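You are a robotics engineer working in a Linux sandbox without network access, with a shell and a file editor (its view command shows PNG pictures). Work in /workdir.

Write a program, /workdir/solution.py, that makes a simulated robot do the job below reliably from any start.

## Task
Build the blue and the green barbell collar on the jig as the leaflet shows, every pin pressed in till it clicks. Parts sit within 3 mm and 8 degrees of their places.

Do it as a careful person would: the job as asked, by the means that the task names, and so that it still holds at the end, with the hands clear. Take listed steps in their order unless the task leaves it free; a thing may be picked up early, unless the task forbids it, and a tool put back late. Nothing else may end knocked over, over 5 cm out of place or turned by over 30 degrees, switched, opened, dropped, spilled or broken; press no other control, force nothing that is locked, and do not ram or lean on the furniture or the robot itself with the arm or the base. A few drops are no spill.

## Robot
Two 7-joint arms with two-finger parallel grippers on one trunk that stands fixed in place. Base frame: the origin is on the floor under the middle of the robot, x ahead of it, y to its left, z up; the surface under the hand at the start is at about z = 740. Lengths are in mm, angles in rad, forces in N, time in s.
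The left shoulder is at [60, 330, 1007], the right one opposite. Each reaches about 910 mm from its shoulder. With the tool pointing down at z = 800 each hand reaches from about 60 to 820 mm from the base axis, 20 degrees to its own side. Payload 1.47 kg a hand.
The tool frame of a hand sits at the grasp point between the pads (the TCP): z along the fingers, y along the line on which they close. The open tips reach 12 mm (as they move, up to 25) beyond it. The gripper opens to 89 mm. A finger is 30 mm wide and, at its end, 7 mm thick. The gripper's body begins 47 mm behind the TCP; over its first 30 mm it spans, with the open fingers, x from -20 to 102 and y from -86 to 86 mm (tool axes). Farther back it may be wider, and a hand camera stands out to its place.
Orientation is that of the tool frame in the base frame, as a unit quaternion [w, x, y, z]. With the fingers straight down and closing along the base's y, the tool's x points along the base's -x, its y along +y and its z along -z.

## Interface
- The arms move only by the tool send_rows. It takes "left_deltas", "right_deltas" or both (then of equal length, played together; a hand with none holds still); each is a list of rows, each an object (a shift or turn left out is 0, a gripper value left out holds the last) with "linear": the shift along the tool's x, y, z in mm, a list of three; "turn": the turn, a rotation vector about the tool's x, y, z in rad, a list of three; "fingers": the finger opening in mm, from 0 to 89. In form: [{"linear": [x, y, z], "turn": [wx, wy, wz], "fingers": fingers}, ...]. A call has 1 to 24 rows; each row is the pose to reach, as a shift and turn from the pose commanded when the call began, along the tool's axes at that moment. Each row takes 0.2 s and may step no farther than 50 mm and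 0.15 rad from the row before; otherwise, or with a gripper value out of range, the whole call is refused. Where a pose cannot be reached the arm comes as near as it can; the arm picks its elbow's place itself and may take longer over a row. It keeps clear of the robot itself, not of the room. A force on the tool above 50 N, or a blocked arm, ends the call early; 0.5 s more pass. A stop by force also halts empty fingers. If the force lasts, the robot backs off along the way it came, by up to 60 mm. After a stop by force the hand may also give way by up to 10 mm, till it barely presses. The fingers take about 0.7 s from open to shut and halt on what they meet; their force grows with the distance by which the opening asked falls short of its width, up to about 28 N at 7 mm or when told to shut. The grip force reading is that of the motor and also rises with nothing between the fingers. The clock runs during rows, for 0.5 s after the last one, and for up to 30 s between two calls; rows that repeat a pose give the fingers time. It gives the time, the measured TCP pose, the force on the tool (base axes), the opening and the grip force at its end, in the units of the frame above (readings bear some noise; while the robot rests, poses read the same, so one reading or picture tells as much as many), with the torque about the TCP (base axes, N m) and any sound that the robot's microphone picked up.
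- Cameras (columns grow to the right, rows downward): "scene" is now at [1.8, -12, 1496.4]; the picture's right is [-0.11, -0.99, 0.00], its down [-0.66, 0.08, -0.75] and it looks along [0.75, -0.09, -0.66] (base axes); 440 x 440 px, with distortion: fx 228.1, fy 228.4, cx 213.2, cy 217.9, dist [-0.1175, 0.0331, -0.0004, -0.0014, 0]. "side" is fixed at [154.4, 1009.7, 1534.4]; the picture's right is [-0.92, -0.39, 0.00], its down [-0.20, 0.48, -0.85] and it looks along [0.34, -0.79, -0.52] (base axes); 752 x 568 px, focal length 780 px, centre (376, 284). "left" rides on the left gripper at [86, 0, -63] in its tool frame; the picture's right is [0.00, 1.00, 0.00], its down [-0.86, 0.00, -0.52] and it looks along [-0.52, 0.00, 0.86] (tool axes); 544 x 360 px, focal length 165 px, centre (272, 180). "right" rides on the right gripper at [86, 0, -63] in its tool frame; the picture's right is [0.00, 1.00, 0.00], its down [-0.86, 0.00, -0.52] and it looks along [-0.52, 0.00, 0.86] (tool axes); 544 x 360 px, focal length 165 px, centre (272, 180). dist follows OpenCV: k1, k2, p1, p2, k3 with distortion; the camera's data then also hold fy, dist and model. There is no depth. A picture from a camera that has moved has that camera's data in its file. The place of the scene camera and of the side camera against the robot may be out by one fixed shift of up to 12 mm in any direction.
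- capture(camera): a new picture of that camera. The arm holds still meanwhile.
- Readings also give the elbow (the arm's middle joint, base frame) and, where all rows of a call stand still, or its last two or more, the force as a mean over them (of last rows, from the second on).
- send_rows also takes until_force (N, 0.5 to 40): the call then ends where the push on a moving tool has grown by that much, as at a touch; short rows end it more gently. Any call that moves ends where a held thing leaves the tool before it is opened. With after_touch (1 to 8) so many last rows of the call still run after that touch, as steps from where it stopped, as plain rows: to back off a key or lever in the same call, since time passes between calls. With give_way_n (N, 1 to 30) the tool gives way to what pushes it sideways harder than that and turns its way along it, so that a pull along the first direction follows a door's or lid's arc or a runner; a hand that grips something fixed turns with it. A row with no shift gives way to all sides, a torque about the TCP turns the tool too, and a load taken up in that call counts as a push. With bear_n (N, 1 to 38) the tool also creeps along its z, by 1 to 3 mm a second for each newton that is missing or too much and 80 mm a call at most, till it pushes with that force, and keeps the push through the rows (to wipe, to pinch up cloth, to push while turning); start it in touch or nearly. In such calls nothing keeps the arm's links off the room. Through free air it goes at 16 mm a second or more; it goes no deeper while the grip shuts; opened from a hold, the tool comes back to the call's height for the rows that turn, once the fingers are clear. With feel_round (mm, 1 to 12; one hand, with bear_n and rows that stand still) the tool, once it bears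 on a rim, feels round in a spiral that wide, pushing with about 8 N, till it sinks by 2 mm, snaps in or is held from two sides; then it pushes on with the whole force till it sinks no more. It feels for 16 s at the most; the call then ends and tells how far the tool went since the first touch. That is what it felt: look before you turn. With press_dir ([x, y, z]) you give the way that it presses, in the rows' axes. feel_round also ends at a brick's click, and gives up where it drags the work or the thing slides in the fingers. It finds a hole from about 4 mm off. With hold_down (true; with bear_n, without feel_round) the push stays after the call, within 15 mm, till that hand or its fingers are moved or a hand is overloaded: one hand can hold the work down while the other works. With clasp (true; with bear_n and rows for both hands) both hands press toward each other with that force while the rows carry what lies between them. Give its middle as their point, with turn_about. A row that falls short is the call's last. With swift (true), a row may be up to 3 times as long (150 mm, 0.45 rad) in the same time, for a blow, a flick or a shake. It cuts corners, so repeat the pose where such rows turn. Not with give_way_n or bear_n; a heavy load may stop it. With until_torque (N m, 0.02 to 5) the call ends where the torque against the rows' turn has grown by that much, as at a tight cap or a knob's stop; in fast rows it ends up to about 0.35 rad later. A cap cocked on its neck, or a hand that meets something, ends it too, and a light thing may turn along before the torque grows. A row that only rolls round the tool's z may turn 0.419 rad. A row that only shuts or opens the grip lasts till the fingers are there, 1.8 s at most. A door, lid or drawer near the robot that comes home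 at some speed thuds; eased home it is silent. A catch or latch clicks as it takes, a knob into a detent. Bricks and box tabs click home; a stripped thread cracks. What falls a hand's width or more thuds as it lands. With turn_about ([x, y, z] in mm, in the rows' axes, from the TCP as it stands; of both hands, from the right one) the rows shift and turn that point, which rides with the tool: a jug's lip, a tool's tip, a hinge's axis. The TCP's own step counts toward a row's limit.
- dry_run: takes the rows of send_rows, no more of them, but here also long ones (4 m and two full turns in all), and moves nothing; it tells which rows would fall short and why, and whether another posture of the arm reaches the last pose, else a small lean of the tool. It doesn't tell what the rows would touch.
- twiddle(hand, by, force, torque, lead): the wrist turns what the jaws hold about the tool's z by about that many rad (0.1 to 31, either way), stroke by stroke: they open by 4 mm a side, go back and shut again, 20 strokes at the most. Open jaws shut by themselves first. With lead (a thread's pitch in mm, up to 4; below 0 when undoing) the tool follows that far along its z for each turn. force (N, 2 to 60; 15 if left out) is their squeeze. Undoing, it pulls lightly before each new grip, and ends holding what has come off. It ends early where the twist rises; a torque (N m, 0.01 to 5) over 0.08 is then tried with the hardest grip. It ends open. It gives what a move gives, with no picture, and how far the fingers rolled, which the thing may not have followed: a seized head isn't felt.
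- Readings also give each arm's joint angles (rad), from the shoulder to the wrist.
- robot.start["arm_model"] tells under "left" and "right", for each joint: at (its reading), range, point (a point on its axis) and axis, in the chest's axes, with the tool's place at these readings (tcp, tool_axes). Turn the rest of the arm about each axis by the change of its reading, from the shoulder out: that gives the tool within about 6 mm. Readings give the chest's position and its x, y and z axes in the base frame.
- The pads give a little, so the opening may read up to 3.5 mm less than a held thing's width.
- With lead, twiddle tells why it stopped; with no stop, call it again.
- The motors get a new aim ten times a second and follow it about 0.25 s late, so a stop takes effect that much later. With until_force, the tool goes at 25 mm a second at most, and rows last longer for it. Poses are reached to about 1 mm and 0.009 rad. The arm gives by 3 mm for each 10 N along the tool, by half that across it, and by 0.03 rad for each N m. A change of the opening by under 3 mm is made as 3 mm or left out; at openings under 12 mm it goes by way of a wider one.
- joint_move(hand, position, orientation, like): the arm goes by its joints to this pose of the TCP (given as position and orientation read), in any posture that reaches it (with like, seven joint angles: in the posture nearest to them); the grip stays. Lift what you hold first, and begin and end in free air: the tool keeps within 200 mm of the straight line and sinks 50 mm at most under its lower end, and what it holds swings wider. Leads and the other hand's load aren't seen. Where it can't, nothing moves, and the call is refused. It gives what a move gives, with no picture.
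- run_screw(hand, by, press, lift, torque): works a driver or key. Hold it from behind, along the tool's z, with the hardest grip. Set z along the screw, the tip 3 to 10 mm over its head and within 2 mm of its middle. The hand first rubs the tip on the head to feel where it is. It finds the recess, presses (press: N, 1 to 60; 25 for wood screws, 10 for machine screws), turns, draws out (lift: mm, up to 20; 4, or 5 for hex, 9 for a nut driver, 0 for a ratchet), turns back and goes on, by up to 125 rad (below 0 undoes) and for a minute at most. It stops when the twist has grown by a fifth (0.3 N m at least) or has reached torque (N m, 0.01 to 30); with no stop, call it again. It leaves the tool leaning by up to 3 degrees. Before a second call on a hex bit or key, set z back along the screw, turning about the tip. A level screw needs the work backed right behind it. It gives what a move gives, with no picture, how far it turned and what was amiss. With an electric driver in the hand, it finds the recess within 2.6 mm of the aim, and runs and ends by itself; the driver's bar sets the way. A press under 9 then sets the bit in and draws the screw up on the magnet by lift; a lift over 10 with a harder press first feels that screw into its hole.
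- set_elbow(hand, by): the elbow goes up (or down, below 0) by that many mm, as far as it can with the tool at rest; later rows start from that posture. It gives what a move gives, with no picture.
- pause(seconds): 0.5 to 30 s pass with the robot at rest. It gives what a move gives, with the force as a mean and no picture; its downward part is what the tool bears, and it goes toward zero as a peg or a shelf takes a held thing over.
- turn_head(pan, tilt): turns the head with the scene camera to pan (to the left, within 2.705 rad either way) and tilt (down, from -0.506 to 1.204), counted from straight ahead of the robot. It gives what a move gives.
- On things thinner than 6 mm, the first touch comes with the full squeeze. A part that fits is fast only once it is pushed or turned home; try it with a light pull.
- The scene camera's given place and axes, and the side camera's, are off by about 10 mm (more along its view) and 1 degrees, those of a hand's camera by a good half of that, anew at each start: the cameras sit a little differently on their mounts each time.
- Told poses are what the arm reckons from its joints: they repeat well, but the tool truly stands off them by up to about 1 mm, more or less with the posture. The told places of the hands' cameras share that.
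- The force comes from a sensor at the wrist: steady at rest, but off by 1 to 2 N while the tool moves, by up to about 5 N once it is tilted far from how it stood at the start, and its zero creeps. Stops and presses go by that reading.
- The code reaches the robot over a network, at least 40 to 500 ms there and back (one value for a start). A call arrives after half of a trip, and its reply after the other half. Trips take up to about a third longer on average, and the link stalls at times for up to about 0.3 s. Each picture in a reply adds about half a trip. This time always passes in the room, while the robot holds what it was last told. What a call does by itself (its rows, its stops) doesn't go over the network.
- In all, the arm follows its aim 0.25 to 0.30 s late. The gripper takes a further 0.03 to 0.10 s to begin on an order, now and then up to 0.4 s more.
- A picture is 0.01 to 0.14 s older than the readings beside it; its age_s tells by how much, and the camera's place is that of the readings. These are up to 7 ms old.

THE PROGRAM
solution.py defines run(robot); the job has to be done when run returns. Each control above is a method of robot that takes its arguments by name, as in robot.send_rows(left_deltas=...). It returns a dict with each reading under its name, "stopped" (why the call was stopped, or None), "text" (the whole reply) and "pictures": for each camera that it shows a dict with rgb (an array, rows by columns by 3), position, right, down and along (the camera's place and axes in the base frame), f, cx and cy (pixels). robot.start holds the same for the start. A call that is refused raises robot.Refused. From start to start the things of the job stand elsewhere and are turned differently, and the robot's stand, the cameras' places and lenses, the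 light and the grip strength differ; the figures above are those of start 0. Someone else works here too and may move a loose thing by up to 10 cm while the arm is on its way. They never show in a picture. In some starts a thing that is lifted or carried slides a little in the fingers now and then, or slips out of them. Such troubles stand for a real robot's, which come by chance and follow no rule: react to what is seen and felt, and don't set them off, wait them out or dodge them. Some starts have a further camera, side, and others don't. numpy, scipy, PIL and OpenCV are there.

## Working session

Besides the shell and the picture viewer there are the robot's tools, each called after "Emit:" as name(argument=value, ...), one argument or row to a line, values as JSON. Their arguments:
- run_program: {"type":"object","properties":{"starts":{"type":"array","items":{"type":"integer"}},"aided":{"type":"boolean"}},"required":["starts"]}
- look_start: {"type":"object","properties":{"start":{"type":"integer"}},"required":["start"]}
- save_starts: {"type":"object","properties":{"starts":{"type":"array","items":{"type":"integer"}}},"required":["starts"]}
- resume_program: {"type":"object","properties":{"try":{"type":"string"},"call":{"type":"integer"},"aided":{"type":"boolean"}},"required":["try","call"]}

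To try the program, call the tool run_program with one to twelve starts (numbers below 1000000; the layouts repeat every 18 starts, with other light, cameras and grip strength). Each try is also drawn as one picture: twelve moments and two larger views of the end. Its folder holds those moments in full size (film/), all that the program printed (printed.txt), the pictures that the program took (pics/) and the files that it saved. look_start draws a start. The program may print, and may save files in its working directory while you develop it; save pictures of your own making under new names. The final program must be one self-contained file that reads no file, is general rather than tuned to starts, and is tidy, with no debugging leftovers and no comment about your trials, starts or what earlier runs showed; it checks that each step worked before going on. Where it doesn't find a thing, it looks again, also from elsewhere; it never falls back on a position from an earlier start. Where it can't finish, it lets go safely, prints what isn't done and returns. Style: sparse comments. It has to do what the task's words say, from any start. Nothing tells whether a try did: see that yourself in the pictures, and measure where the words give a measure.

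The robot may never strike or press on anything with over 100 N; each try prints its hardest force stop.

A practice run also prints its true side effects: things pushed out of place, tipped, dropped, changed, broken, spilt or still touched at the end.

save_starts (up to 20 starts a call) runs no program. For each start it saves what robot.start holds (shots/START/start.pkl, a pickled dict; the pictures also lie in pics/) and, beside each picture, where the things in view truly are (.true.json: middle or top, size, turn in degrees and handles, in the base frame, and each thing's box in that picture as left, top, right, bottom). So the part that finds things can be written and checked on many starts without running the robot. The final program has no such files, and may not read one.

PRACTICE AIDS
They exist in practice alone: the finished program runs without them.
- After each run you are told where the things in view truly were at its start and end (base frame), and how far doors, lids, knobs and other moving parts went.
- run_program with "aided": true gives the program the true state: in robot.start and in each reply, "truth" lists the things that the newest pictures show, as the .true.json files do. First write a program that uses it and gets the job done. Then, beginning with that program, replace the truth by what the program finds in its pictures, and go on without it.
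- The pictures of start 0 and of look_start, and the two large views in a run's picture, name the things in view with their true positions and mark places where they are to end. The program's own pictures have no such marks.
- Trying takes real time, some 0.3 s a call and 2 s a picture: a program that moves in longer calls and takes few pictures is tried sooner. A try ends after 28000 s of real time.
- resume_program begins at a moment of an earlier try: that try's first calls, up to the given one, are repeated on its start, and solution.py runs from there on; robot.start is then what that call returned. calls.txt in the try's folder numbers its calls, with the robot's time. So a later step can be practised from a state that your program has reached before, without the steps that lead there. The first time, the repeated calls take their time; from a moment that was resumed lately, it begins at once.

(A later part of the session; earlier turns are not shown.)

```bash
cd /workdir && cat src/i_job.py
```

```text
# ---------------------------------------------------------------- building

# Where a pin's or a pad's tip is tried in turn, from the aim: along the fingers' faces and across them.
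PROBES = {'pin': sorted(lattice(np.arange(-3, 4) * 2.3, (0, 2, -2)), key=lambda offset: norm(offset * (1, 1.5)))[:17],
          'pad': sorted(lattice((0, 1.8, -1.8, 3.6, -3.6), (0, 1, -1)), key=lambda offset: norm(offset * (1, 1.5)))[:11]}


class Builder(Scout):
    """Takes the parts to their places."""

    def __init__(self, robot):
        super().__init__(robot)
        self.tasks, self.task, self.planner, self.misses = [], None, None, 0
        self.failures, self.passed = [], []

    def relocate(self, view, thing):
        """Fits a loose thing to the view from above it."""
        bench = self.bench
        if thing.colour in KINDS:
            share, count = fit_pose(thing, [view], bench.things, (5, 4, 3, 2, 2), (3, 3, 1e-3, 1e-5, 1e-5, .1))
            there = share > .7 or share > .45 and bench.agreement(thing, [view]) > .5
        else:
            before = thing.middle
            share, count = fit_pose(thing, [view], bench.things, (4, 3, 2, 2), (1.5, 1.5, 1e-3, 1e-5, 1e-5, .04))
            LOG('   support', support(thing, [view], bench.things), thing.middle - before)
            there = support(thing, [view], bench.things)[0] > .22
        LOG('relocate', thing.kind, share, count, thing.middle, SHOW(view, [thing], 'pick'))
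        if not there:
            bench.loose.remove(thing)
            bench.hints[thing.colour] += [thing.middle] * (thing.colour not in KINDS)
        bench.refresh(view)
        if thing not in bench.loose:
            raise Setback(f'the {thing.kind} is no longer where it was')

    @staticmethod
    def descend(arm, tool, clearance=None):
        """Feels its way down to the pose, or on to the ground that is expected that far below it, and back up."""
        arm.settle(shift(25 * Z) @ tool, .8)
        arm.feel(-17 * Z, 4)
        if (arm.pose - tool)[2, 3] > 11:
            raise Setback('the fingers met something on the way down')
        arm.settle(shift(8 * Z) @ tool, .4)
        arm.feel(-(8 if clearance is None else 11.5 + clearance) * Z, 3, 2.5)
        LOG('   descend', (arm.pose - tool)[:3, 3])
        if (arm.pose - tool)[2, 3] > 2:
            raise Setback('the fingers met something on the way down')
        if clearance is not None:
            arm.move(shift(max(.6, clearance) * Z) @ arm.pose)

    def pick(self, plan, thing):
        arm, grip, bench = plan.arm, plan.grip, self.bench
        self.travel(arm, shift((25 if thing.kind == 'pin' else 45) * Z) @ thing.pose @ grip.tool, plan.opening, rest=2)
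        self.relocate(arm.look(), thing)
        tool = thing.pose @ grip.tool
        self.failures.append((arm, tool))
        if bench.relief(*[other for other in bench.loose if other.kind == 'pin']).room(tool, plan.opening) < 0:
            raise Setback('the fingers have no room')
        bench.loose.remove(thing)
        bench.hints[thing.colour].insert(0, thing.middle)
        lying_pad = thing.kind == 'pad' and grip.width > 10 and abs(thing.pose[2, 1]) > .98
        self.descend(arm, tool, .5 if thing.kind == 'pin' else 3.8 if lying_pad else None)
        arm.width = arm.grip(0)
        LOG('grip', thing.kind, 'gap', arm.width, 'width', grip.width, 'miss', (arm.pose - tool)[:3, 3], arm.read('force'))
        if lying_pad and abs(arm.width + grip.width - 32) < 2.5:  # the width tells that its other face is up
            thing.pose = thing.pose @ about(Y, np.r_[0 * X, np.pi * Z])
        elif not -4 < arm.width - grip.width < 2.5:
            arm.grip(plan.opening)
            raise Setback(f'the fingers did not get the {thing.kind}')
        bench.hints[thing.colour].pop(0)
        self.failures.pop()
        arm.load, arm.held = thing, inv(frame(tool[:3, :3], arm.pose[:3, 3])) @ thing.pose
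        arm.held[1, 3] = inv(grip.tool)[1, 3]
        arm.move(shift(20 * Z) @ arm.pose, stride=12)

    def sweep(self, sweep, thing):
        arm, bench = sweep.arm, self.bench
        self.failures.append((arm, sweep.tool))
        self.travel(arm, shift(25 * Z) @ sweep.tool, 0, sink=25)
        self.descend(arm, sweep.tool, 1.1)
        bench.loose.remove(thing)
        left = arm.feel(sweep.way, 7)
        LOG('swept', norm(sweep.way), left, SHOW(arm.look(), [thing], 'swept'))
        self.last = thing.middle + unit(sweep.way) * max(0, norm(sweep.way) - left - 9)
        bench.hints[thing.colour].insert(0, self.last)
        arm.move(shift(35 * Z - 6 * unit(sweep.way)) @ arm.pose)

    def inspect(self, arm, task):
        """Sees where the hand is over the jig, how the thing sits in the fingers and how its base stands."""
        if not arm.holds:
            raise Setback(f'the {arm.load.kind} has slipped')
        thing, view, fits = arm.load, arm.look(), []
        thing.pose = view.tool @ arm.held
        anchored = self.bench.anchor(view, [thing])
        arm.trust(view)
        if task.base:
            r = fit_pose(task.base.thing, [view], self.bench.things + [thing], (3, 2, 2), (.7, .7, .5, .005, .005, .015))
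            LOG('   base', r, task.base.thing.middle - moved(task.base.goals[0], task.base.thing.solid.middle), np.degrees(turn_of(task.base.thing.pose @ inv(task.base.goals[0]))))
        if thing.colour in KINDS:
            spread, good, slides = (2, .7, 1.5, .02, .05, .04), .75, lattice((0, 4, -4), [0], (0, 4), [0], (0, .15, -.15), [0])
        else:
            spread, good, slides = (1, .5, 1, .01, .02, .01), .55, np.outer((0, 3, -3, 6, -6), np.r_[arm.held[:3, 2], 0 * Z])
        for slide in slides:
            guess = about(18 * Z, slide) @ arm.held

            def put(motion):
                thing.pose = view.tool @ about(18 * Z, motion) @ guess
            share, count = adjust(put, spread, [(view, thing)], self.bench.things, (5, 4, 3, 2, 2))
            fits.append((share - .05 * bool(fits), inv(view.tool) @ thing.pose))
            if fits[0][0] > good:
                break
        share, held = max(fits, key=lambda fit: fit[0])
        change, arm.held = held @ inv(arm.held), held
        thing.pose = view.tool @ held
        LOG('inspect', thing.kind, 'anchor %.2f %d' % anchored, view.slip, 'held %.2f %d' % (share, count), len(fits), moved(change, 18 * Z) - 18 * Z, np.degrees(turn_of(change)), SHOW(view, [thing, self.bench.jig] + self.bench.fitted, 'held'))

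    @staticmethod
    def release(arm):
        thing, arm.load = arm.load, None
        thing.pose = arm.pose @ arm.held
        arm.grip(arm.width + 9)
        arm.feel(20 * Z, 8)
        arm.move(shift(35 * Z) @ arm.pose, rest=2)
        return thing

    @staticmethod
    def shed(arm):
        """Lets go of a tilted part. The lower finger turns upright as it draws back, so that the part slides off it."""
        arm.load, pose = None, arm.pose
        gap, back = arm.grip(arm.width + 14), -unit(pose[:3, 2] * (1, 1, 0))
        tip = moved(pose, np.array([0, -np.sign(pose[2, 1]) * (gap / 2 + 3), fingertip(gap)]))
        arm.run(arm.stances([about(tip, np.r_[30 * back + 3 * Z, .65 * swing(pose[:3, 2], -Z)]) @ pose]), stride=5, until_force=6)
        arm.feel(12 * back + 10 * Z, 6)
        arm.move(shift(45 * Z) @ arm.pose)

    def put_down(self, arm, pose):
        """Leaves the held thing on the table in that pose, or lets it tip over from there."""
        thing, rests = arm.load, any(rest[2, :3] @ pose[2, :3] > .999 for rest in RESTS[arm.load.kind])
        self.travel(arm, shift(12 * Z) @ pose @ inv(arm.held), sink=12)
        self.last = moved(pose, thing.solid.middle)
        short = arm.feel(-(16 if rests else 12) * Z, 3, 2.5)
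        LOG('put down', short, rests, SHOW(arm.look(), [Thing(thing.kind, '', pose)], 'down'))
        if rests and thing.colour in KINDS:
            self.release(arm).pose = pose
            self.bench.loose.append(thing)
            return
        self.bench.hints[thing.colour].insert(0, self.last)
        if rests or abs(arm.pose[2, 1]) < .4:
            self.release(arm)
        else:
            arm.move(shift(1.5 * Z) @ arm.pose)
            self.shed(arm)

    @staticmethod
    def lower(arm, goal, force):
        """Brings the held thing down to the pose, feeling its way. Returns by how much it stays above."""
        arm.feel((goal @ inv(arm.held) - arm.pose)[:3, 3], force, 3.5)
        return (arm.pose @ arm.held - goal)[2, 3]

    def seat(self, arm, task, goal):
        """Sets a jaw or a lever on its pegs or its lug."""
        hover = shift(task.aside + task.hover * Z) @ goal
        self.travel(arm, hover @ inv(arm.held), rest=2, sink=task.hover)
        self.inspect(arm, task)
        arm.settle(hover @ inv(arm.held))
        if self.lower(arm, shift(task.aside + 9 * Z) @ goal, 4) > 2:
            raise Setback('it met something on the way down')
        arm.settle(shift(9 * Z) @ goal @ inv(arm.held))
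        above = self.lower(arm, shift(-3 * Z) @ goal, 5) - 3
        LOG('seat', above, (inv(goal) @ arm.pose @ arm.held)[:3, 3], arm.read('force'))
        if above > 2.5:
            raise Setback('it does not go down into its place')
        thing = self.release(arm)
        view = arm.look()
        self.bench.anchor(view, [thing])
        thing.pose = goal
        share, count = fit_pose(thing, [view], self.bench.things, (4, 3, 2, 2), (2, 2, 1, .02, .02, .05))
        LOG('placed', share, count, thing.offset(goal), thing.middle - moved(goal, thing.solid.middle), np.degrees(turn_of(inv(goal) @ thing.pose)), SHOW(view, [thing], 'placed'))
        self.last = thing.middle
        if share < .55 or thing.offset(goal) > 3.5:
            self.bench.hints[thing.colour].insert(0, self.last)
            raise Setback('it does not sit right')
        self.accept(task, thing)

    def accept(self, task, thing):
        self.bench.fitted.append(thing)
        task.thing, task.done = thing, True

    def probe(self, arm, task, goal):
        """Tries the aim and then the places around it till the held pin or pad goes in."""
        across = unit(arm.pose[:3, 1] * (1, 1, 0))
        along, entry, height = np.cross(across, Z), task.hover - 6, task.hover
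        for offset in PROBES[task.kind]:
            aim = shift(task.aside + offset @ np.array([along, across])) @ goal
            arm.settle(shift(height * Z) @ aim @ inv(arm.held))
            proud = task.proud + self.lower(arm, shift(task.proud * Z) @ aim, 5)
            LOG('probe', offset, proud, (inv(goal) @ arm.pose @ arm.held)[:3, 3], arm.read('force'))
            if not arm.holds:
                raise Setback(f'the {task.kind} has slipped')
            if proud < entry - 6.5 and (proud > task.proud + 1 or norm(offset) < 2.5):
                return
            height = max(proud, entry) + 2.5
            arm.move(shift((height - proud) * Z) @ arm.pose, stride=8)
        raise Setback('it does not find its way in')

    def start(self, arm, task, goal):
        """Starts a pin in its hole or a pad in its dovetail."""
        self.travel(arm, shift(task.aside + task.hover * Z) @ goal @ inv(arm.held), rest=2, sink=task.hover - task.proud)
        self.inspect(arm, task)
        self.probe(arm, task, task.true_to_base(goal))
        task.thing = self.release(arm)
        self.bench.fitted.append(task.thing)

    def fingertips_to(self, points, yaws, thing, high):
        """Brings the shut fingertips of the handier arm that high over the first of the points on the thing."""
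        relief, options = self.bench.relief(thing), []
        for arm, yaw, lean in itertools.product(self.arms, yaws, rad([0, 5, 10, 16])):
            tip = turn(lean * unit(np.cross(points[0] - arm.shoulder, Z))) @ turn(rad(yaw) * Z) @ DOWN
            lift = np.minimum((15, 7), thing.solid.high[0]) @ abs(tip[2, :2])
            poses = [shift(point + lift * Z) @ tip @ shift(-fingertip(0) * Z) for point in points]
            if all(relief.above(moved(pose, BODY)) > 6 for pose in poses):
                here, there = arm.stances(poses[:1])
                cost = effort(arm, poses[0], high + 15) + shunned(arm, poses[0], self.failures) + 8 * lean
                options.append((cost + arm.waits + abs(there[5] - here[5]) / 5, arm, poses[0]))
        for cost, arm, pose in sorted(options, key=lambda option: option[0])[:8]:
            if cost < np.inf and self.can_reach(arm, [shift(high * Z) @ pose], [arm.gap, 0], high):
                self.travel(arm, shift(high * Z) @ pose, 0)
                arm.settle(shift(high * Z) @ pose, .6)
                return arm, pose
            self.failures.append((arm, pose))
        raise Setback('no arm reaches there')

    def press(self, task):
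        """Pushes the started pin or pad home with the shut fingertips."""
        thing, goal = task.thing, task.true_to_base(task.goals[0])
        top = moved(goal, np.array([0, thing.kind == 'pad', thing.solid.high[2]]))
        high = moved(thing.pose, thing.solid.hull)[:, 2].max() - top[2] + 8
        yaws = range(0, 360, 15) if thing.kind == 'pin' else bearing(goal[:3, 0]) + np.array([0, 180])
        arm, pose = self.fingertips_to([top], yaws, thing, high)
        clicks = self.link.clicks
        arm.feel(-(high + 6) * Z, 3)
        proud = (arm.pose - pose)[2, 3]
        LOG('touch', (arm.pose - pose)[:3, 3])
        there = proud > -4
        if there and (thing.kind == 'pin' or proud > 0):
            proud -= arm.press(proud + 3, 40 if thing.kind == 'pin' or proud > 1.5 else 12)
        arm.move(shift(30 * Z) @ arm.pose)
        thing.pose = shift(max(proud, 0) * Z) @ goal
        LOG('pressed', proud, self.link.clicks - clicks)
        if not there or thing.kind == 'pad' and not self.pad_shows(arm, task):
            self.bench.fitted.remove(thing)
            self.last, task.thing = top, None
            raise Setback(f'the {thing.kind} is not where it was put')
        task.done = self.link.clicks > clicks or thing.kind == 'pad' and proud < 1.5
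        if not task.done:
            raise Setback('it does not go home')

    def pad_shows(self, arm, task):
        """Whether the pad covers the jaw's inside, as seen from across the collar."""
        target = moved(task.goals[0], np.array([0, -48, TOP]))
        yaw = arm.sign * (np.degrees(stance_of(arm.pose)[5]) - bearing(target - arm.shoulder))
        views = self.look_at(arm, target, 110, yaw, 0)
        if not views:
            raise Setback('the pad cannot be seen')
        self.bench.anchor(views[0], [])
        wall = views[0].sample(task.thing, self.bench.things, task.base.colour)
        LOG('pad shows', wall.mean(), len(wall), SHOW(views[0], [task.thing], 'pad'))
        return wall.sum() < .7 * len(wall)

    def survey_collar(self, tasks):
        """Fits a collar's jaws and lever to two views of it. Returns how far each stands from its place."""
        bench, centre = self.bench, tasks[0].goals[0][:3, 3] + 30 * Z
        arm = self.nearest_arm(centre)
        views = [view for yaw in (60, 160) for view in self.look_at(arm, centre, 135, yaw, 0)]
        for view in views:
            bench.anchor(view, [])
        offs = []
        for task in tasks:
            thing = task.thing
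            share, _ = fit_pose(thing, views, bench.things, (6, 4, 3, 2, 2), (2, 2, 1, .01, .01, .1))
            offs.append(thing.offset(task.goals[0]) if share > .5 else np.inf)
            LOG('collar', task.name, share, offs[-1], thing.middle - moved(task.goals[0], thing.solid.middle), np.degrees(turn_of(inv(task.goals[0]) @ thing.pose)))
        LOG(SHOW(views[0], [task.thing for task in tasks] + bench.fitted, 'collar'))
        return offs

    def close_lever(self, task):
        """Swings a pinned lever back onto its post by its handle."""
        out = np.r_[unit(HANDLE[3] - HANDLE[2]), 0]
        spot = np.r_[HANDLE[2], 7] + 6 * out + 11.5 * np.cross(Z, out)
        start, end = moved(task.thing.pose, spot + 5 * np.cross(Z, out)), moved(task.goals[0], spot)
        yaws = bearing(task.goals[0][:3, :3] @ out) + np.array([0, 180])
        arm, pose = self.fingertips_to([start, end], yaws, task.thing, 22)
        if arm.feel(-22 * Z, 3) > 4:
            raise Setback('the fingers met something beside the lever')
        way = (end - arm.pose[:3, 3]) * (1, 1, 0)
        left = arm.feel(way, 2, 1.5)
        LOG('close lever', way, left)
        arm.move(shift(-3 * unit(way)) @ arm.pose)
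        arm.move(shift(45 * Z) @ arm.pose)

    def check_seats(self):
        """Looks at the parts that sit on the jig without pins; one that has been knocked has to be fitted anew."""
        for collar in (self.tasks[0:8:2], self.tasks[1:8:2]):
            tasks = [task for task in collar if task.done]
            for task, off in zip(tasks, self.survey_collar(tasks) if tasks else ()):
                if off > 4.5:
                    self.bench.fitted.remove(task.thing)
                    self.bench.hints[task.colour].append(task.thing.middle)
                    task.thing, task.done = None, False

    def finish(self):
        """Checks both collars; a lever that has swung out on its pin is closed."""
        for tasks in (self.tasks[0:8:2], self.tasks[1:8:2]):
            offs = self.survey_collar(tasks)
            for _ in range(4):
                if 2.5 < offs[-1] < np.inf:
                    try:
                        self.close_lever(tasks[-1])
                    except Setback:
                        self.recover()
                    offs = self.survey_collar(tasks)
            for task, off in zip(tasks, offs):
                task.done = off < 6
        if not all(task.done for task in self.tasks):
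            raise Deadlock('not every part is seen in its place')

    def recover(self):
        """Gets the hands clear, and looks for a thing that has slipped from the fingers."""
        for arm in self.arms:
            lost = None if arm.holds else arm.load
            if lost:
                LOG('LOST', arm.load.kind, arm.pose[:3, 3], arm.gap, SHOW(arm.look(), [arm.load], 'lost'))
                self.last, arm.load = arm.pose[:3, 3], None
            if arm.pose[2, 3] < self.bench.table + 110:
                with contextlib.suppress(Setback):
                    arm.feel(35 * Z, 15)
            if lost:
                self.search(self.task, 0)
            if lost and lost.colour in KINDS:
                self.nearest_part(self.task, self.untried)
                self.check_seats()

    def choose(self, planner, misses):
        """The best plan that the arm can follow, or a sweep if that serves better."""
        task, thing = planner.task, planner.thing
        for _ in range(16):
            plan = planner.plan(misses)
            hardship = 9 + 14 * turns_needed(thing.kind, -thing.pose[2, :3]) + 8 * (thing.colour in KINDS)
            sweep = planner.sweep() if plan is None or plan.cost > hardship else None
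            if sweep and (plan is None or sweep.cost + hardship - 9 < plan.cost):
                plan, tools = sweep, [sweep.tool, shift(sweep.way) @ sweep.tool]
            elif plan:
                tools = [thing.pose @ plan.grip.tool, shift(task.proud * plan.final * Z) @ plan.goal @ plan.grip.tool]
            else:
                break
            arm, above = plan.arm, [shift(40 * Z) @ tool for tool in tools]
            if not self.can_reach(arm, above[:1], [arm.gap], 40):
                self.failures.append((arm, tools[0]))
            elif not self.can_reach(arm, above, [arm.gap], 40):
                self.failures.append((arm, tools[0] if plan is sweep else plan.goal @ plan.grip.tool))
            else:
                return plan
        self.passed.append(thing.middle)
        raise Setback('no grip reaches its part')

    def untried(self, place):
        return all(norm(place - other) > 8 for other in self.passed)

    def fetch(self, task, thing, misses):
        """Takes the thing up, or else pushes it to where it can be taken."""
        self.last, self.misses = thing.middle, misses
        if not task.base and thing.offset(task.goals[0]) < 3.5:
            self.bench.loose.remove(thing)
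            self.accept(task, thing)
            return
        self.planner = Planner(self.bench, self.arms, task, thing, self.failures)
        plan = self.choose(self.planner, misses)
        if isinstance(plan, Sweep):
            LOG('SWEEP', plan.arm.side, plan.cost, plan.way, 'lean', np.degrees(np.arccos(-plan.tool[2, 2])))
            self.sweep(plan, thing)
        else:
            LOG('PLAN', task.name, plan.arm.side, plan.cost, plan.final, 'opening', plan.opening, 'lean', np.degrees(np.arccos(-(thing.pose @ plan.grip.tool)[2, 2])), np.degrees(np.arccos(-(plan.goal @ plan.grip.tool)[2, 2])))
            self.pick(plan, thing)

    def deliver(self, arm, task):
        """Takes the held part to its goal, or else to a place where it can be gripped anew."""
        plan = self.planner.deliver(arm, self.misses)
        if plan is None:
            raise Deadlock('there is no place for its part')
        LOG('deliver', plan.cost, plan.final)
        try:
            if not plan.final:
                self.put_down(arm, plan.goal)
            elif task.base:
                self.start(arm, task, plan.goal)
            else:
                self.seat(arm, task, plan.goal)
        except OutOfReach:
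            self.failures.append((arm, plan.goal @ plan.grip.tool))
        except Setback:
            self.misses += 1
            raise

    def step(self, task, clearing=False):
        """One step towards fitting the task's part, or towards clearing such parts from behind the jig."""
        if task is not self.task:
            self.task, self.last, self.failures, self.passed = task, None, [], []
        carrier = [arm for arm in self.arms if arm.load]
        try:
            if task.thing:
                self.press(task)
            elif carrier:
                self.deliver(carrier[0], task)
            elif not clearing:
                self.fetch(task, self.find(task, self.untried), 0)
            elif thing := self.nearest_part(task, lambda place: self.bench.behind_jig(place) and self.untried(place)):
                self.fetch(task, thing, np.inf)
            else:
                return False
        except Setback as setback:
            LOG('SETBACK', setback)
            self.recover()
        return True

    def carry_out(self, tasks):
        while task := next((task for task in tasks if not task.done), None):
            task.steps += 1
            if task.steps > 45:
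                raise Deadlock('it went wrong too often')
            self.step(task)

    def build(self):
        self.prepare()
        self.tasks = list_tasks(self.bench.jig)
        parts, first_pin = self.tasks[:8], self.tasks[8]
        for count in range(20):  # once the collars stand, the hand has no room behind them
            if count > 14 and not any(arm.load for arm in self.arms) or not self.step(first_pin, clearing=True):
                break
        self.carry_out(parts)
        self.check_seats()
        self.carry_out(parts)
        self.search(first_pin, 1)
        self.carry_out(self.tasks)
        self.finish()

    def withdraw(self):
        """Sets down whatever is still held, and takes both hands clear."""
        for arm in self.arms if self.bench else []:
            with contextlib.suppress(Setback):
                plan = arm.holds and self.planner.deliver(arm, np.inf)
                if plan:
                    self.put_down(arm, plan.goal)
            with contextlib.suppress(Setback):
                if arm.holds:
                    arm.feel((self.bench.table - arm.pose[2, 3]) * Z, 3)
                    self.release(arm)
            with contextlib.suppress(Setback):
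                self.park(arm)


def run(robot):
    builder = Builder(robot)
    try:
        builder.build()
    except (Setback, Deadlock) as trouble:
        LOG(traceback.format_exc())
        left = ', '.join(task.name for task in builder.tasks if not task.done) or 'the check of both collars'
        print(f'Stopped: {trouble}. Not done: {left if builder.tasks else "everything"}.')
    builder.withdraw()
```

```bash
cd /workdir && cat src/h_scout.py src/f_bench.py
```

```text
# ---------------------------------------------------------------- the job

# Where a camera looks (to its own side and ahead of the jig's middle), from how far, and its yaw and pitch in degrees.
JIG_VIEWS = ((60, -70, 250, 40, 0), (70, -40, 200, 110, 20), (0, -110, 220, 180, -10), (40, -130, 200, 250, 20),
             (20, -60, 210, 320, 0), (70, -10, 170, 260, 10), (60, -100, 200, 100, -15))
TABLE_VIEWS = ((80, 60, 230, 35, 5), (290, 110, 230, 35, 0), (310, -40, 210, 60, 15), (290, -190, 210, 60, 15),
               (80, -220, 210, 60, 15))


class Scout:
    """Moves the hands over the table and finds out what lies where."""

    def __init__(self, robot):
        self.link = Link(robot)
        self.arms = [Arm(self.link, side) for side in ('left', 'right')]
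        self.bench, self.last = None, None

    @staticmethod
    def outline(arm, gaps):
        """Points on the hand with these openings, and on the thing that it holds, which may slide a little."""
        points = [BODY] + [finger_points(gap)[::3] for gap in gaps]
        for tilt in (-.14, .14) if arm.load else ():
            slid = about(18 * Z, np.r_[3 * Z, tilt * Y]) @ arm.held
            points.append(moved(slid, arm.load.solid.points[::4]))
        return np.vstack(points)

    def way_through(self, arm, poses, gaps):
        """Stances that take the hand over the table through the poses."""
        chain, relief, points = arm.stances(poses), self.bench.relief(), self.outline(arm, gaps)
        return chain[:1] + [stance for leg in zip(chain, chain[1:])
                            for stance in relief.route(arm, leg, points, self.bench.table + 36)[1:]]

    @staticmethod
    def follow(arm, way, fingers, rest):
        for leg, (start, end) in enumerate(zip(way, way[1:]), 2):
            if leg == len(way) or norm((end - start) * (1, 1, 1, 50, 50, 50)) > 1:
                arm.run([start, end], fingers if leg > 2 else None, rest * (leg == len(way)), 35 if arm.load else 45)

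    def park(self, arm):
        """Takes the hand out of the way and gives the arm its usual posture."""
        if not arm.waits:
            with contextlib.suppress(Setback):
                self.follow(arm, self.way_through(arm, [arm.waiting], [arm.gap]), None, 0)
            if arm.pose[2, 3] > self.bench.table + 110:
                arm.unfold()

    def can_reach(self, arm, poses, gaps, sink=0):
        """Whether the arm can go through the poses and then that far down, if need be from its usual posture."""
        self.park(self.arms[arm is self.arms[0]])
        for _ in range(2):
            way = self.way_through(arm, poses, gaps)
            if arm.reaches(way + [way[-1] - np.r_[sink * Z, 0 * Z]]):
                return True
            if arm.waits:
                break
            self.park(arm)
        return False

    def travel(self, arm, pose, fingers=None, rest=0, sink=0):
        """Takes the hand to the pose; where that lies among things, it feels its way down."""
        gaps = [arm.gap] + [fingers] * (fingers is not None)
        if not self.can_reach(arm, [pose], gaps, sink):
            raise OutOfReach(f'the {arm.side} arm does not reach there')
        depth = max(0, 3 - self.bench.relief().above(moved(pose, self.outline(arm, gaps[-1:]))))
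        self.follow(arm, self.way_through(arm, [shift(depth * Z) @ pose], gaps), fingers, rest)
        if depth and arm.run(arm.stances([pose]), rest=rest, stride=5, until_force=5):
            raise Setback('the hand met something')

    def look_at(self, arm, target, distance, yaw, pitch):
        """A view of the target from about that side (0 degrees: from the shoulder), if the arm can take one."""
        relief, options = self.bench.relief(), []
        for farther, tilt, swerve in lattice((0, 15, 35, 60), (0, 8, -8, 16, -16, 28, -28), (0, 25, -25, 60, -60)):
            pose = gaze(target, distance + farther, rad(bearing(target - arm.shoulder) + arm.sign * (yaw + swerve)), rad(pitch + tilt))
            options.append((farther / 25 + abs(tilt) / 8 + abs(swerve) / 25 + arm.strain(pose), pose))
        poses = (pose for cost, pose in sorted(options, key=lambda option: option[0])
                 if cost < np.inf and relief.above(moved(pose, np.vstack([BODY, finger_points(89)]))) > 16)
        for pose in itertools.islice(poses, 0, 30, 6):
            with contextlib.suppress(Setback):
                self.travel(arm, pose, 89, rest=2)
                return [arm.look()]
        return []

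    def tour(self, arm, stops):
        return [view for x, y, *sight in stops for view in self.look_at(arm, self.bench.spot(-arm.sign * x, y), *sight)]

    def find_jig(self):
        """Finds the jig in the first pictures, or else in others from high above the table. Returns the first views."""
        views = [View(arm, self.link.readings['pictures'][arm.side], arm.gap) for arm in self.arms]
        for arm in self.arms[::-1]:
            arm.unfold()
        stances = [flat(0, 0, 740 + PLATE, rad(degrees - 90)) for degrees in range(-21, 22, 3)]
        for arm, yaw in [*itertools.product(self.arms, (60, 150)), (None, None)]:
            found = [match([view], EdgeCue(), SOLIDS['jig'], stances, np.array([600, -50]), 250, 4)[0] for view in views]
            score, pose = max(found, key=lambda guess: guess[0])
            LOG('jig', score)
            if score > .33:
                self.bench = Bench(pose)
                return views[:2]
            if arm:
                arm.move(flat(440, arm.sign * 90, 1040, rad(arm.sign * yaw)) @ DOWN, rest=2)
                views.append(arm.look())
                arm.move(arm.waiting)
        raise Deadlock('the jig is nowhere to be seen')

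    def calibrate(self, arm):
        for swerve in (0, 25, -25):
            jig, rack = self.bench.jig.pose, self.bench.rack.pose
            views = self.tour(arm, [(x, y, distance, yaw + swerve, pitch) for x, y, distance, yaw, pitch in JIG_VIEWS])
            with contextlib.suppress(Setback):
                if len(views) > 3:
                    self.find_mount(arm, views)
                    return views
            arm.mount, self.bench.jig.pose, self.bench.rack.pose = CAMERA, jig, rack
        raise Deadlock(f'the {arm.side} camera could not be calibrated')

    def find_mount(self, arm, views):
        """Finds how the camera sits on the hand, from views of the jig and a touch of its boss."""
        bench = self.bench
        jig, rack, trials = bench.jig, bench.rack, []
        for height in range(-20, 21, 5):
            arm.mount = shift(height * Z) @ CAMERA
            found = [match([view], EdgeCue(), jig.solid, [jig.pose], jig.middle, 45, 3)[0] for view in views]
            trials.append((sum(score for score, _ in found), height, found))
        _, height, found = max(trials)
        system = np.vstack([np.c_[np.eye(2), -view.tool[:2, :2]] for view in views])
        x, y, *sideways = np.linalg.lstsq(system, np.concatenate([pose[:2, 3] for _, pose in found]))[0]
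        arm.mount, step = shift((*sideways, height)) @ CAMERA, shift((x - jig.pose[0, 3], y - jig.pose[1, 3], 0))
        jig.pose, rack.pose = step @ jig.pose, step @ rack.pose
        self.fit_mount(arm, views, 5, (8, 8, 6, 4, 3, 2))
        boss = moved(jig.pose, np.array([-arm.sign * 70, 0, BOSS_TOP + fingertip(0) + 8]))
        pose = flat(*boss, rad(bearing(boss - arm.shoulder) + 180)) @ DOWN
        self.travel(arm, pose, 0)
        arm.settle(pose, .6)
        left = arm.feel(-16 * Z, 4, 2)
        LOG('touch', arm.side, left, jig.pose[:3, 3], arm.pose[:3, 3])
        error = arm.pose[2, 3] - fingertip(0) - BOSS_TOP - jig.pose[2, 3]
        arm.move(shift(20 * Z) @ arm.pose)
        jig.pose, rack.pose = shift(error * Z) @ jig.pose, shift(error * Z) @ rack.pose
        self.fit_mount(arm, views, 1e-3, (4, 3, 2, 2))

    def fit_mount(self, arm, views, height_spread, reaches):
        jig, rack = self.bench.jig, self.bench.rack
        mount, jig_pose, rack_pose = arm.mount, jig.pose, rack.pose

        def put(numbers):
            arm.mount = mount @ about(0 * X, numbers[:6])
            jig.pose = jig_pose @ flat(*numbers[6:10])
            rack.pose = rack_pose @ flat(*numbers[10:12], numbers[8], numbers[12])
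        spread = [8, 8, 8, .02, .02, .02, 10, 10, height_spread, .05, 10, 10, .05]
        share, _ = adjust(put, spread, list(itertools.product(views, (jig, rack))), [jig, rack], reaches)
        LOG('mount', arm.side, share, arm.mount[:3, 3] - CAMERA[:3, 3], jig.pose[:3, 3])
        if share < .5:
            raise Setback('the views do not fit the jig')

    def prepare(self):
        """Finds the jig, calibrates both cameras on it and surveys the table."""
        views = self.find_jig()
        bench, places = self.bench, []
        for arm in self.arms:
            views += self.calibrate(arm) + self.tour(arm, TABLE_VIEWS)
            places.append(bench.jig.pose[:3, 3])
        self.arms[0].offset = places[1] - places[0]
        bench.find_leaflet(views[:2] + [bench.best_views(views[2:], bench.spot(x, 130), 60, 1)[0] for x in (-110, 110)])
        bench.loose += [Thing('pad', 'black', bench.rack.pose @ shift(((k - 2.5) * PITCH, -.6, 0))) for k in range(6)]
        bench.discover(views)
        views += [view for arm in self.arms[::-1] for view in self.tour(arm, [(75, 75, 150, 180, 0)])]
        bench.hints['steel'] = [spot for clearness, spot in bench.glints(views)[:10] if clearness > .45]

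    # ------------------------------------------------------------ finding a part

    def nearest_arm(self, point):
        return min(self.arms, key=lambda arm: norm(point - arm.shoulder) + 60 * arm.waits)

    def close_up(self, spot, task):
        """Looks closely at a place where one of the task's parts may lie, and notes what is there."""
        bench, arm, hints = self.bench, self.nearest_arm(spot), self.bench.hints[task.colour]
        hints[:] = [hint for hint in hints if norm(hint - spot) >= 30]
        if task.kind != 'pin':
            views = [view for yaw in (50, 170, 290) for view in self.look_at(arm, spot, 120, yaw, -12)]
            thing = bench.identify_fallen(views, spot, task.kind, task.colour) if len(views) > 1 else None
            if thing:
                bench.loose.append(thing)
                hints.clear()
            return
        views = [view for yaw in (60, 170) for view in self.look_at(arm, spot, 100, yaw, 0)]
        others = bench.loose = [thing for thing in bench.loose if thing.kind != 'pin' or norm(thing.middle - spot) > 40]
        while views and len(bench.loose) < len(others) + 3 and (pin := bench.identify_pin(views, spot)):
            bench.loose = bench.loose + [pin]
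        for pin in bench.loose[len(others):]:
            if norm((pin.middle - spot)[:2]) > 18:
                bench.loose.remove(pin)
                hints.insert(0, pin.middle)

    def search(self, task, round_):
        """Looks for the task's part: first near where one was last, then all over the table, then from other sides."""
        bench, nearby = self.bench, round_ == 0 and self.last is not None
        if nearby:
            arm = self.nearest_arm(self.last)
            views = [view for yaw in (50, 180, 300) for view in self.look_at(arm, np.r_[self.last[:2], bench.table], 230, yaw, 0)]
        else:
            stops = [(x, y, distance, yaw + 120 * (round_ > 1), pitch) for x, y, distance, yaw, pitch in TABLE_VIEWS + JIG_VIEWS[1:4]]
            views = [view for arm in sorted(self.arms, key=lambda arm: arm.waits) for view in self.tour(arm, stops)]
        if task.kind != 'pin':
            if round_ > 1:
                bench.loose = [thing for thing in bench.loose if thing.colour != task.colour]
            bench.hints[task.colour] = bench.clumps(views, task.colour, self.last if nearby else bench.spot(0, 0), 440 - 160 * nearby, 5)
            return
        glints = bench.glints(views)[:8] + bench.glints(views, True)[:3 * (round_ != 1)]
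        LOG('glints', [(round(float(c), 2), spot[:2].round()) for c, spot in glints])
        known = bench.hints['steel'] * nearby
        bench.hints['steel'] = [spot for clearness, spot in glints if clearness > .55 - .1 * round_
                                and all(norm(spot - hint) > 25 for hint in known)] + known

    def nearest_part(self, task, wanted):
        """The nearest of the task's parts in a wanted place, if the hints lead to one."""
        for _ in range(14):
            things = [thing for thing in self.bench.loose if (thing.kind, thing.colour) == (task.kind, task.colour) and wanted(thing.middle)]
            hints = [hint for hint in self.bench.hints[task.colour] if wanted(hint)]
            if not hints or things and task.kind == 'pin':
                break
            self.close_up(hints[0], task)
        return min(things, key=lambda thing: norm(thing.middle - task.goals[0][:3, 3]), default=None)

    def find(self, task, wanted):
        for round_ in range(3):
            if thing := self.nearest_part(task, wanted):
                return thing
            self.search(task, round_)
        if thing := self.nearest_part(task, wanted):
            return thing
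        raise Deadlock('no part for it is in sight and in reach')


# ---------------------------------------------------------------- what is on the table

JAWS = tuple(SLOTS)
KINDS = {'blue': JAWS, 'green': JAWS, 'red': ('lever',)}
RESTS = {kind: SOLIDS[kind].rests() for kind in JAWS + ('lever', 'pad')}
RESTS['pin'] = [shift(5.97 * Z) @ turn(rad(-84) * Y)]
ON_LEVEL, FREE = (20, 20, 1e-3, 1e-5, 1e-5, .5), (10, 10, 10, .3, .3, .3)


class Bench:
    """The table with the jig, the rack, the leaflet, the loose parts and the fitted ones."""
    SIDES, FRONT, BACK = 430, -275, 320
    LEAN = turn(rad(60) * X)

    def __init__(self, jig_pose):
        self.jig = Thing('jig', 'grey', jig_pose)
        self.rack = Thing('rack', 'wood', jig_pose @ shift((0, -188, -PLATE)))
        self.leaflet, self.floor, self.loose, self.fitted = None, None, [], []
        self.hints = defaultdict(list)  # for each colour, places where a part may lie

    @property
    def table(self):
        return self.jig.pose[2, 3] - PLATE

    @property
    def things(self):
        return [thing for thing in (self.jig, self.rack, self.leaflet) if thing] + self.loose + self.fitted

    def spot(self, x, y):
        """A point on the table, given in the jig's axes."""
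        return moved(self.jig.pose, np.array([x, y, -PLATE]))

    def inset(self, points):
        """How far the points are from the table's edges."""
        x, y, _ = np.moveaxis(moved(inv(self.jig.pose), points), -1, 0)
        return np.minimum(self.SIDES - abs(x), np.minimum(y - self.FRONT, self.BACK - y))

    def behind_jig(self, point):
        x, y, _ = moved(inv(self.jig.pose), point)
        return abs(x) < 170 and y > 50

    def ground(self):
        """Heights to keep above: the table, whatever stands beside it, and the wall behind."""
        key = self.leaflet is None, round(self.table, 1)
        if self.floor is None or self.floor[0] != key:
            x, y = (start + np.arange(count, dtype=np.float32) for start, count in zip(Relief.CORNER, Relief.SIZE))
            aside, away = (a * x[:, None] + b * y + c for a, b, _, c in inv(self.jig.pose)[:2])
            beside = abs(aside) > self.SIDES + 30
            slope = ((away - 62) * 1.75).clip(0, 280) * (beside | (abs(aside) < 300) & key[0])
            heights = np.maximum.reduce([slope, 70 * beside, 700 * (away > self.BACK)])
            self.floor = key, np.float32(self.table + heights)
        return self.floor[1]

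    def relief(self, *left_out):
        return Relief(self.ground(), [thing for thing in self.things if thing not in left_out])

    def find_leaflet(self, views):
        row = Thing('leaflet row', 'motley', None)
        stances = [self.jig.pose @ flat(0, 0, -PLATE, rad(degrees)) @ self.LEAN for degrees in range(-8, 9, 2)]
        _, row.pose = max((match(views, EdgeCue(), row.solid, stances, self.spot(*place), 24, 3)[0]
                           for place in lattice(range(-120, 121, 40), (105, 145, 185))), key=lambda found: found[0])
        share, count = fit_pose(row, views, [self.jig], (6, 4, 3, 2), ON_LEVEL)
        LOG('leaflet', share, count, (inv(self.jig.pose) @ row.pose)[:3, 3], bearing((inv(self.jig.pose) @ row.pose)[:3, 0]))
        if share > .4:
            self.leaflet = Thing('leaflet', 'motley', row.pose)

    def level_at(self, point):
        """The height of the jig's plate or else of the table there."""
        x, y, _ = moved(inv(self.jig.pose), point)
        return self.table + PLATE * (abs(x) < 140 and -78 < y < 62)

    def patches(self, view, colour):
        """Places on the table where the view shows that colour and no known thing accounts for it, with their areas."""
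        known = [thing for thing in self.things if thing.colour == colour or thing.kind == 'leaflet']
        mask = np.uint8(view.material(colour) > .5) & ~view.cover(known, 4) & ~view.gripper_mask()
        _, _, stats, centres = cv2.connectedComponentsWithStats(cv2.morphologyEx(mask, cv2.MORPH_OPEN, round_kernel(1)))
        for pixels, centre in zip(stats[1:, 4], centres[1:]):
            spot = view.ray_to(centre, self.table + 15)
            distance = norm(spot - view.camera[:3, 3])
            if self.inset(spot) > -12 and distance < 480 and pixels * (distance / view.focal) ** 2 > 200:
                yield pixels, spot

    def best_views(self, views, spot, radius, count=3):
        """The views that show most of the surroundings of the spot, from nearest."""
        ring = spot + radius * RING
        worth = [view.sees(ring, view.cover([self.leaflet] if self.leaflet else [], 0)) ** 2 / norm(spot - view.camera[:3, 3]) for view in views]
        return [views[k] for k in np.argsort(worth)[::-1][:count] if worth[k] > .3 * max(worth)]

    def agreement(self, thing, views):
        """How well the thing's outline fits the patches of its colour."""
        others, inside, around = [other for other in self.things if other is not thing], [], []
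        for view in views:
            like, free = view.material(thing.colour), ~view.taken(others)
            core, wider = view.cover([thing], 0) > 0, view.cover([thing], 4) > 0
            inside.append(like[core & free])
            around.append(like[wider & ~core & free])
        inside, around = np.concatenate(inside), np.concatenate(around)
        return inside.mean() - around.sum() / max(len(around), 30) if len(inside) > 30 else 0

    def best_fit(self, views, colour, poses, spot, leeway, count, spread):
        """Tries parts in these (kind, pose)s at any yaw near the spot, and fits the likeliest. Returns worth and part."""
        cue, guesses, fits = OutlineCue(colour, views, self.things), [], []
        for kind, pose in poses:
            stances = [turn(rad(degrees) * Z) @ pose for degrees in range(0, 360, 12)]
            guesses += [(score, Thing(kind, colour, found)) for score, found in match(views, cue, SOLIDS[kind], stances, spot, leeway)[:2]]
        for _, thing in sorted(guesses, key=lambda guess: -guess[0])[:count]:
            share, _ = fit_pose(thing, views, self.things, (6, 5, 4, 3, 2, 2), spread)
            fits.append((share * self.agreement(thing, views) - 2 * thing.overlap(self.things), thing))
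        return max(fits, key=lambda fit: fit[0])

    def identify(self, views, spot, colour):
        """The part of that colour that stands upright on the table at the spot, if one fits there."""
        poses = [(kind, shift(self.table * Z)) for kind in KINDS[colour]]
        worth, thing = self.best_fit(self.best_views(views, spot, 35), colour, poses, spot, 36, 4, ON_LEVEL)
        LOG('   worth', worth)
        return thing if worth > .4 else None

    def clumps(self, views, colour, centre, half, cell):
        """The middles of what the views agree to be of that colour and is not yet known, the largest first."""
        steps, relief = np.arange(-half, half + 1, cell), self.relief()
        cells = np.r_[centre[:2], self.table] + lattice(steps, steps, np.arange(2, 76, cell))
        cells = cells[(cells[:, 2] > relief.fine[relief.cells(cells)]) & (self.inset(cells) > 0)]
        likes = []
        for view in views:
            pixels, like = view.project(cells), view.material(colour) * ~view.taken([t for t in self.things if t.colour in (colour, 'motley')])
            likes.append(view.shows(pixels) * like[indices(pixels.clip(0, view.size - 1))])
        likely = np.sum(likes, 0) > 1.3
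        cells, votes = cells[likely], np.zeros(likely.sum())
        for view, like in zip(views, likes):
            seen = view.in_sight(cells, self.things, 2)
            votes[seen] += (4 * like[likely][seen] - 3) / norm(cells[seen] - view.camera[:3, 3], axis=1) ** 2
        cells, middles = cells[votes > 0], []
        mass = cell ** 3 * np.exp((relief.fine[relief.cells(cells)] - cells[:, 2]) / 25)
        while mass.sum() > 600 and len(middles) < 3:
            density = cv2.GaussianBlur(scatter((cells - centre)[:, :2] / cell, mass, len(steps) // 2 + 2), (0, 0), 12 / cell)
            peak = centre[:2] + cell * (np.array(np.unravel_index(density.argmax(), density.shape)) - len(density) // 2)
            near = mass * (norm(cells[:, :2] - peak, axis=1) < (28 if colour == 'black' else 55))
            if near.sum() < 600:
                break
            middles.append(near @ cells / near.sum())
            LOG('   clump', middles[-1], near.sum())
            mass = mass - near
        return middles

    def identify_fallen(self, views, spot, kind, colour):
        """The part that lies near the spot in these close views, flat on any of its sides or else leaning on something."""
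        solid, relief, best = SOLIDS[kind], self.relief(), (0, None)
        for middle in self.clumps(views, colour, spot, 60, 3)[:1]:
            level = np.median(relief.fine[relief.cells(middle + 5 * RING)])
            resting = [(kind, shift(level * Z) @ rest) for rest in RESTS[kind]]
            best = self.best_fit(views, colour, resting, middle, 24, 6, (20, 20, 1.5, 1e-5, 1e-5, .5))
            LOG('   resting', best[0], best[1].middle, best[1].pose[2, :3], SHOW(views[0], [best[1]], 'rest'))
            for count in (0, 90):
                if best[0] < .7 - .15 * bool(count):
                    leaning = [shift(middle - 3 * Z) @ turn(swing(down, -Z)) @ shift(-solid.middle) for down in directions(count)]
                    worth, thing = self.best_fit(views, colour, [(kind, pose) for pose in leaning] or resting, middle, 20, 12, FREE)
                    LOG('   leaning', worth, thing.middle, thing.pose[2, :3], SHOW(views[0], [thing], 'lean'))
                    best = max(best, (worth - .06, thing), key=lambda fit: fit[0])
        return best[1] if best[0] > .3 else None

    def discover(self, views):
        """Adds the coloured parts that the views show and that are not yet known."""
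        for colour in KINDS:
            tried = []
            while True:
                patches = [patch for view in views for patch in self.patches(view, colour)
                           if all(norm(patch[1] - spot) > 25 for spot in tried)]
                if not patches:
                    break
                tried.append(max(patches, key=lambda patch: patch[0])[1])
                thing = self.identify(views, tried[-1], colour)
                LOG('patch', colour, tried[-1], thing and (thing.kind, thing.pose[2, 2].round(1)))
                if thing:
                    self.loose.append(thing)

    def glints(self, views, on_jig=False):
        """Places where the views agree on something small and colourless that is not yet known, the clearest first."""
        centre = self.spot(0, 0) + (4 + PLATE * on_jig) * Z
        cells = centre + lattice(range(-450, 451, 2), range(-450, 451, 2), [0]).reshape(451, 451, 3)
        total, places = 0, []
        for view in views:
            free = 1 - view.cover(self.things[on_jig:], 3)
            layers, known = view.ground(np.dstack([view.material('steel') * free, free]), centre, 450, 2)
            total = total + layers * (known * (200 / norm(cells - view.camera[:3, 3], axis=2)) ** 3)[..., None]
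        x, y, _ = moved(inv(self.jig.pose), cells).transpose(2, 0, 1)
        within = (abs(x) < 140) & (y > -78) & (y < 62) if on_jig else (self.inset(cells) > 4) & (y < self.BACK - 20)
        peaks = cv2.GaussianBlur(np.float32(total[..., 0] / (total[..., 1] + .08) * within), (0, 0), 3.5)
        while peaks.max() > .3:
            places.append((peaks.max(), cells[np.unravel_index(peaks.argmax(), peaks.shape)]))
            peaks[norm(cells - places[-1][1], axis=2) < 28] = 0
        return places

    def identify_pin(self, views, spot):
        """The pin that lies at the spot in these close views, if there is one."""
        level = self.level_at(spot)
        stances = [flat(0, 0, level, rad(degrees)) @ RESTS['pin'][0] for degrees in range(0, 360, 8)]
        others = [thing for thing in self.things if thing is not self.jig or level == self.table]
        found = match(views, DetailCue(others), SOLIDS['pin'], stances, spot, 34, 1)
        reverse = [guess for guess in found if guess[1][:3, 2] @ found[0][1][:3, 2] < -.8]
        guesses = []
        for score, pose in found[:2] + reverse[:1]:
            pin = Thing('pin', 'steel', pose)
            fit_pose(pin, views, self.things, (3, 2, 2), (2, 2, 1e-3, 1e-5, 1e-5, .1))
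            guesses.append((3 * score + support(pin, views, self.things)[0] - 2 * pin.overlap(self.things), pin))
        worth, pin = max(guesses, key=lambda guess: guess[0])
        LOG('pin', spot, [round(guess[0], 2) for guess in guesses], pin.middle, SHOW(views[0], [pin], 'pin'))
        return pin if worth > .8 else None

    def refresh(self, view):
        """Forgets the coloured parts that have left their places in the view, and adds those that have turned up."""
        for thing in [thing for thing in self.loose if thing.colour in KINDS]:
            hidden = view.cover([other for other in self.things[1:] if other is not thing and other.middle[2] > thing.middle[2] - 8], 0)
            if norm(thing.middle - view.camera[:3, 3]) < 300 and view.sees(moved(thing.pose, thing.solid.skin[::9]), hidden) > .6:
                if self.agreement(thing, [view]) < .3:
                    LOG('gone', thing.kind, thing.middle, self.agreement(thing, [view]), SHOW(view, [thing], 'gone'))
                    self.loose.remove(thing)
        self.discover([view])

    def anchor(self, view, load):
        """Corrects the view's place by what it shows of the jig and of the parts on it."""
        def put(slip):
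            view.slip = slip.copy()
        near = [thing for thing in self.fitted if thing.kind in JAWS and norm(thing.middle - view.camera[:3, 3]) < 220]
        return adjust(put, (1.5, 1.5, 1), [(view, thing) for thing in [self.jig] + near], self.things + load, (4, 3, 2, 2))
```

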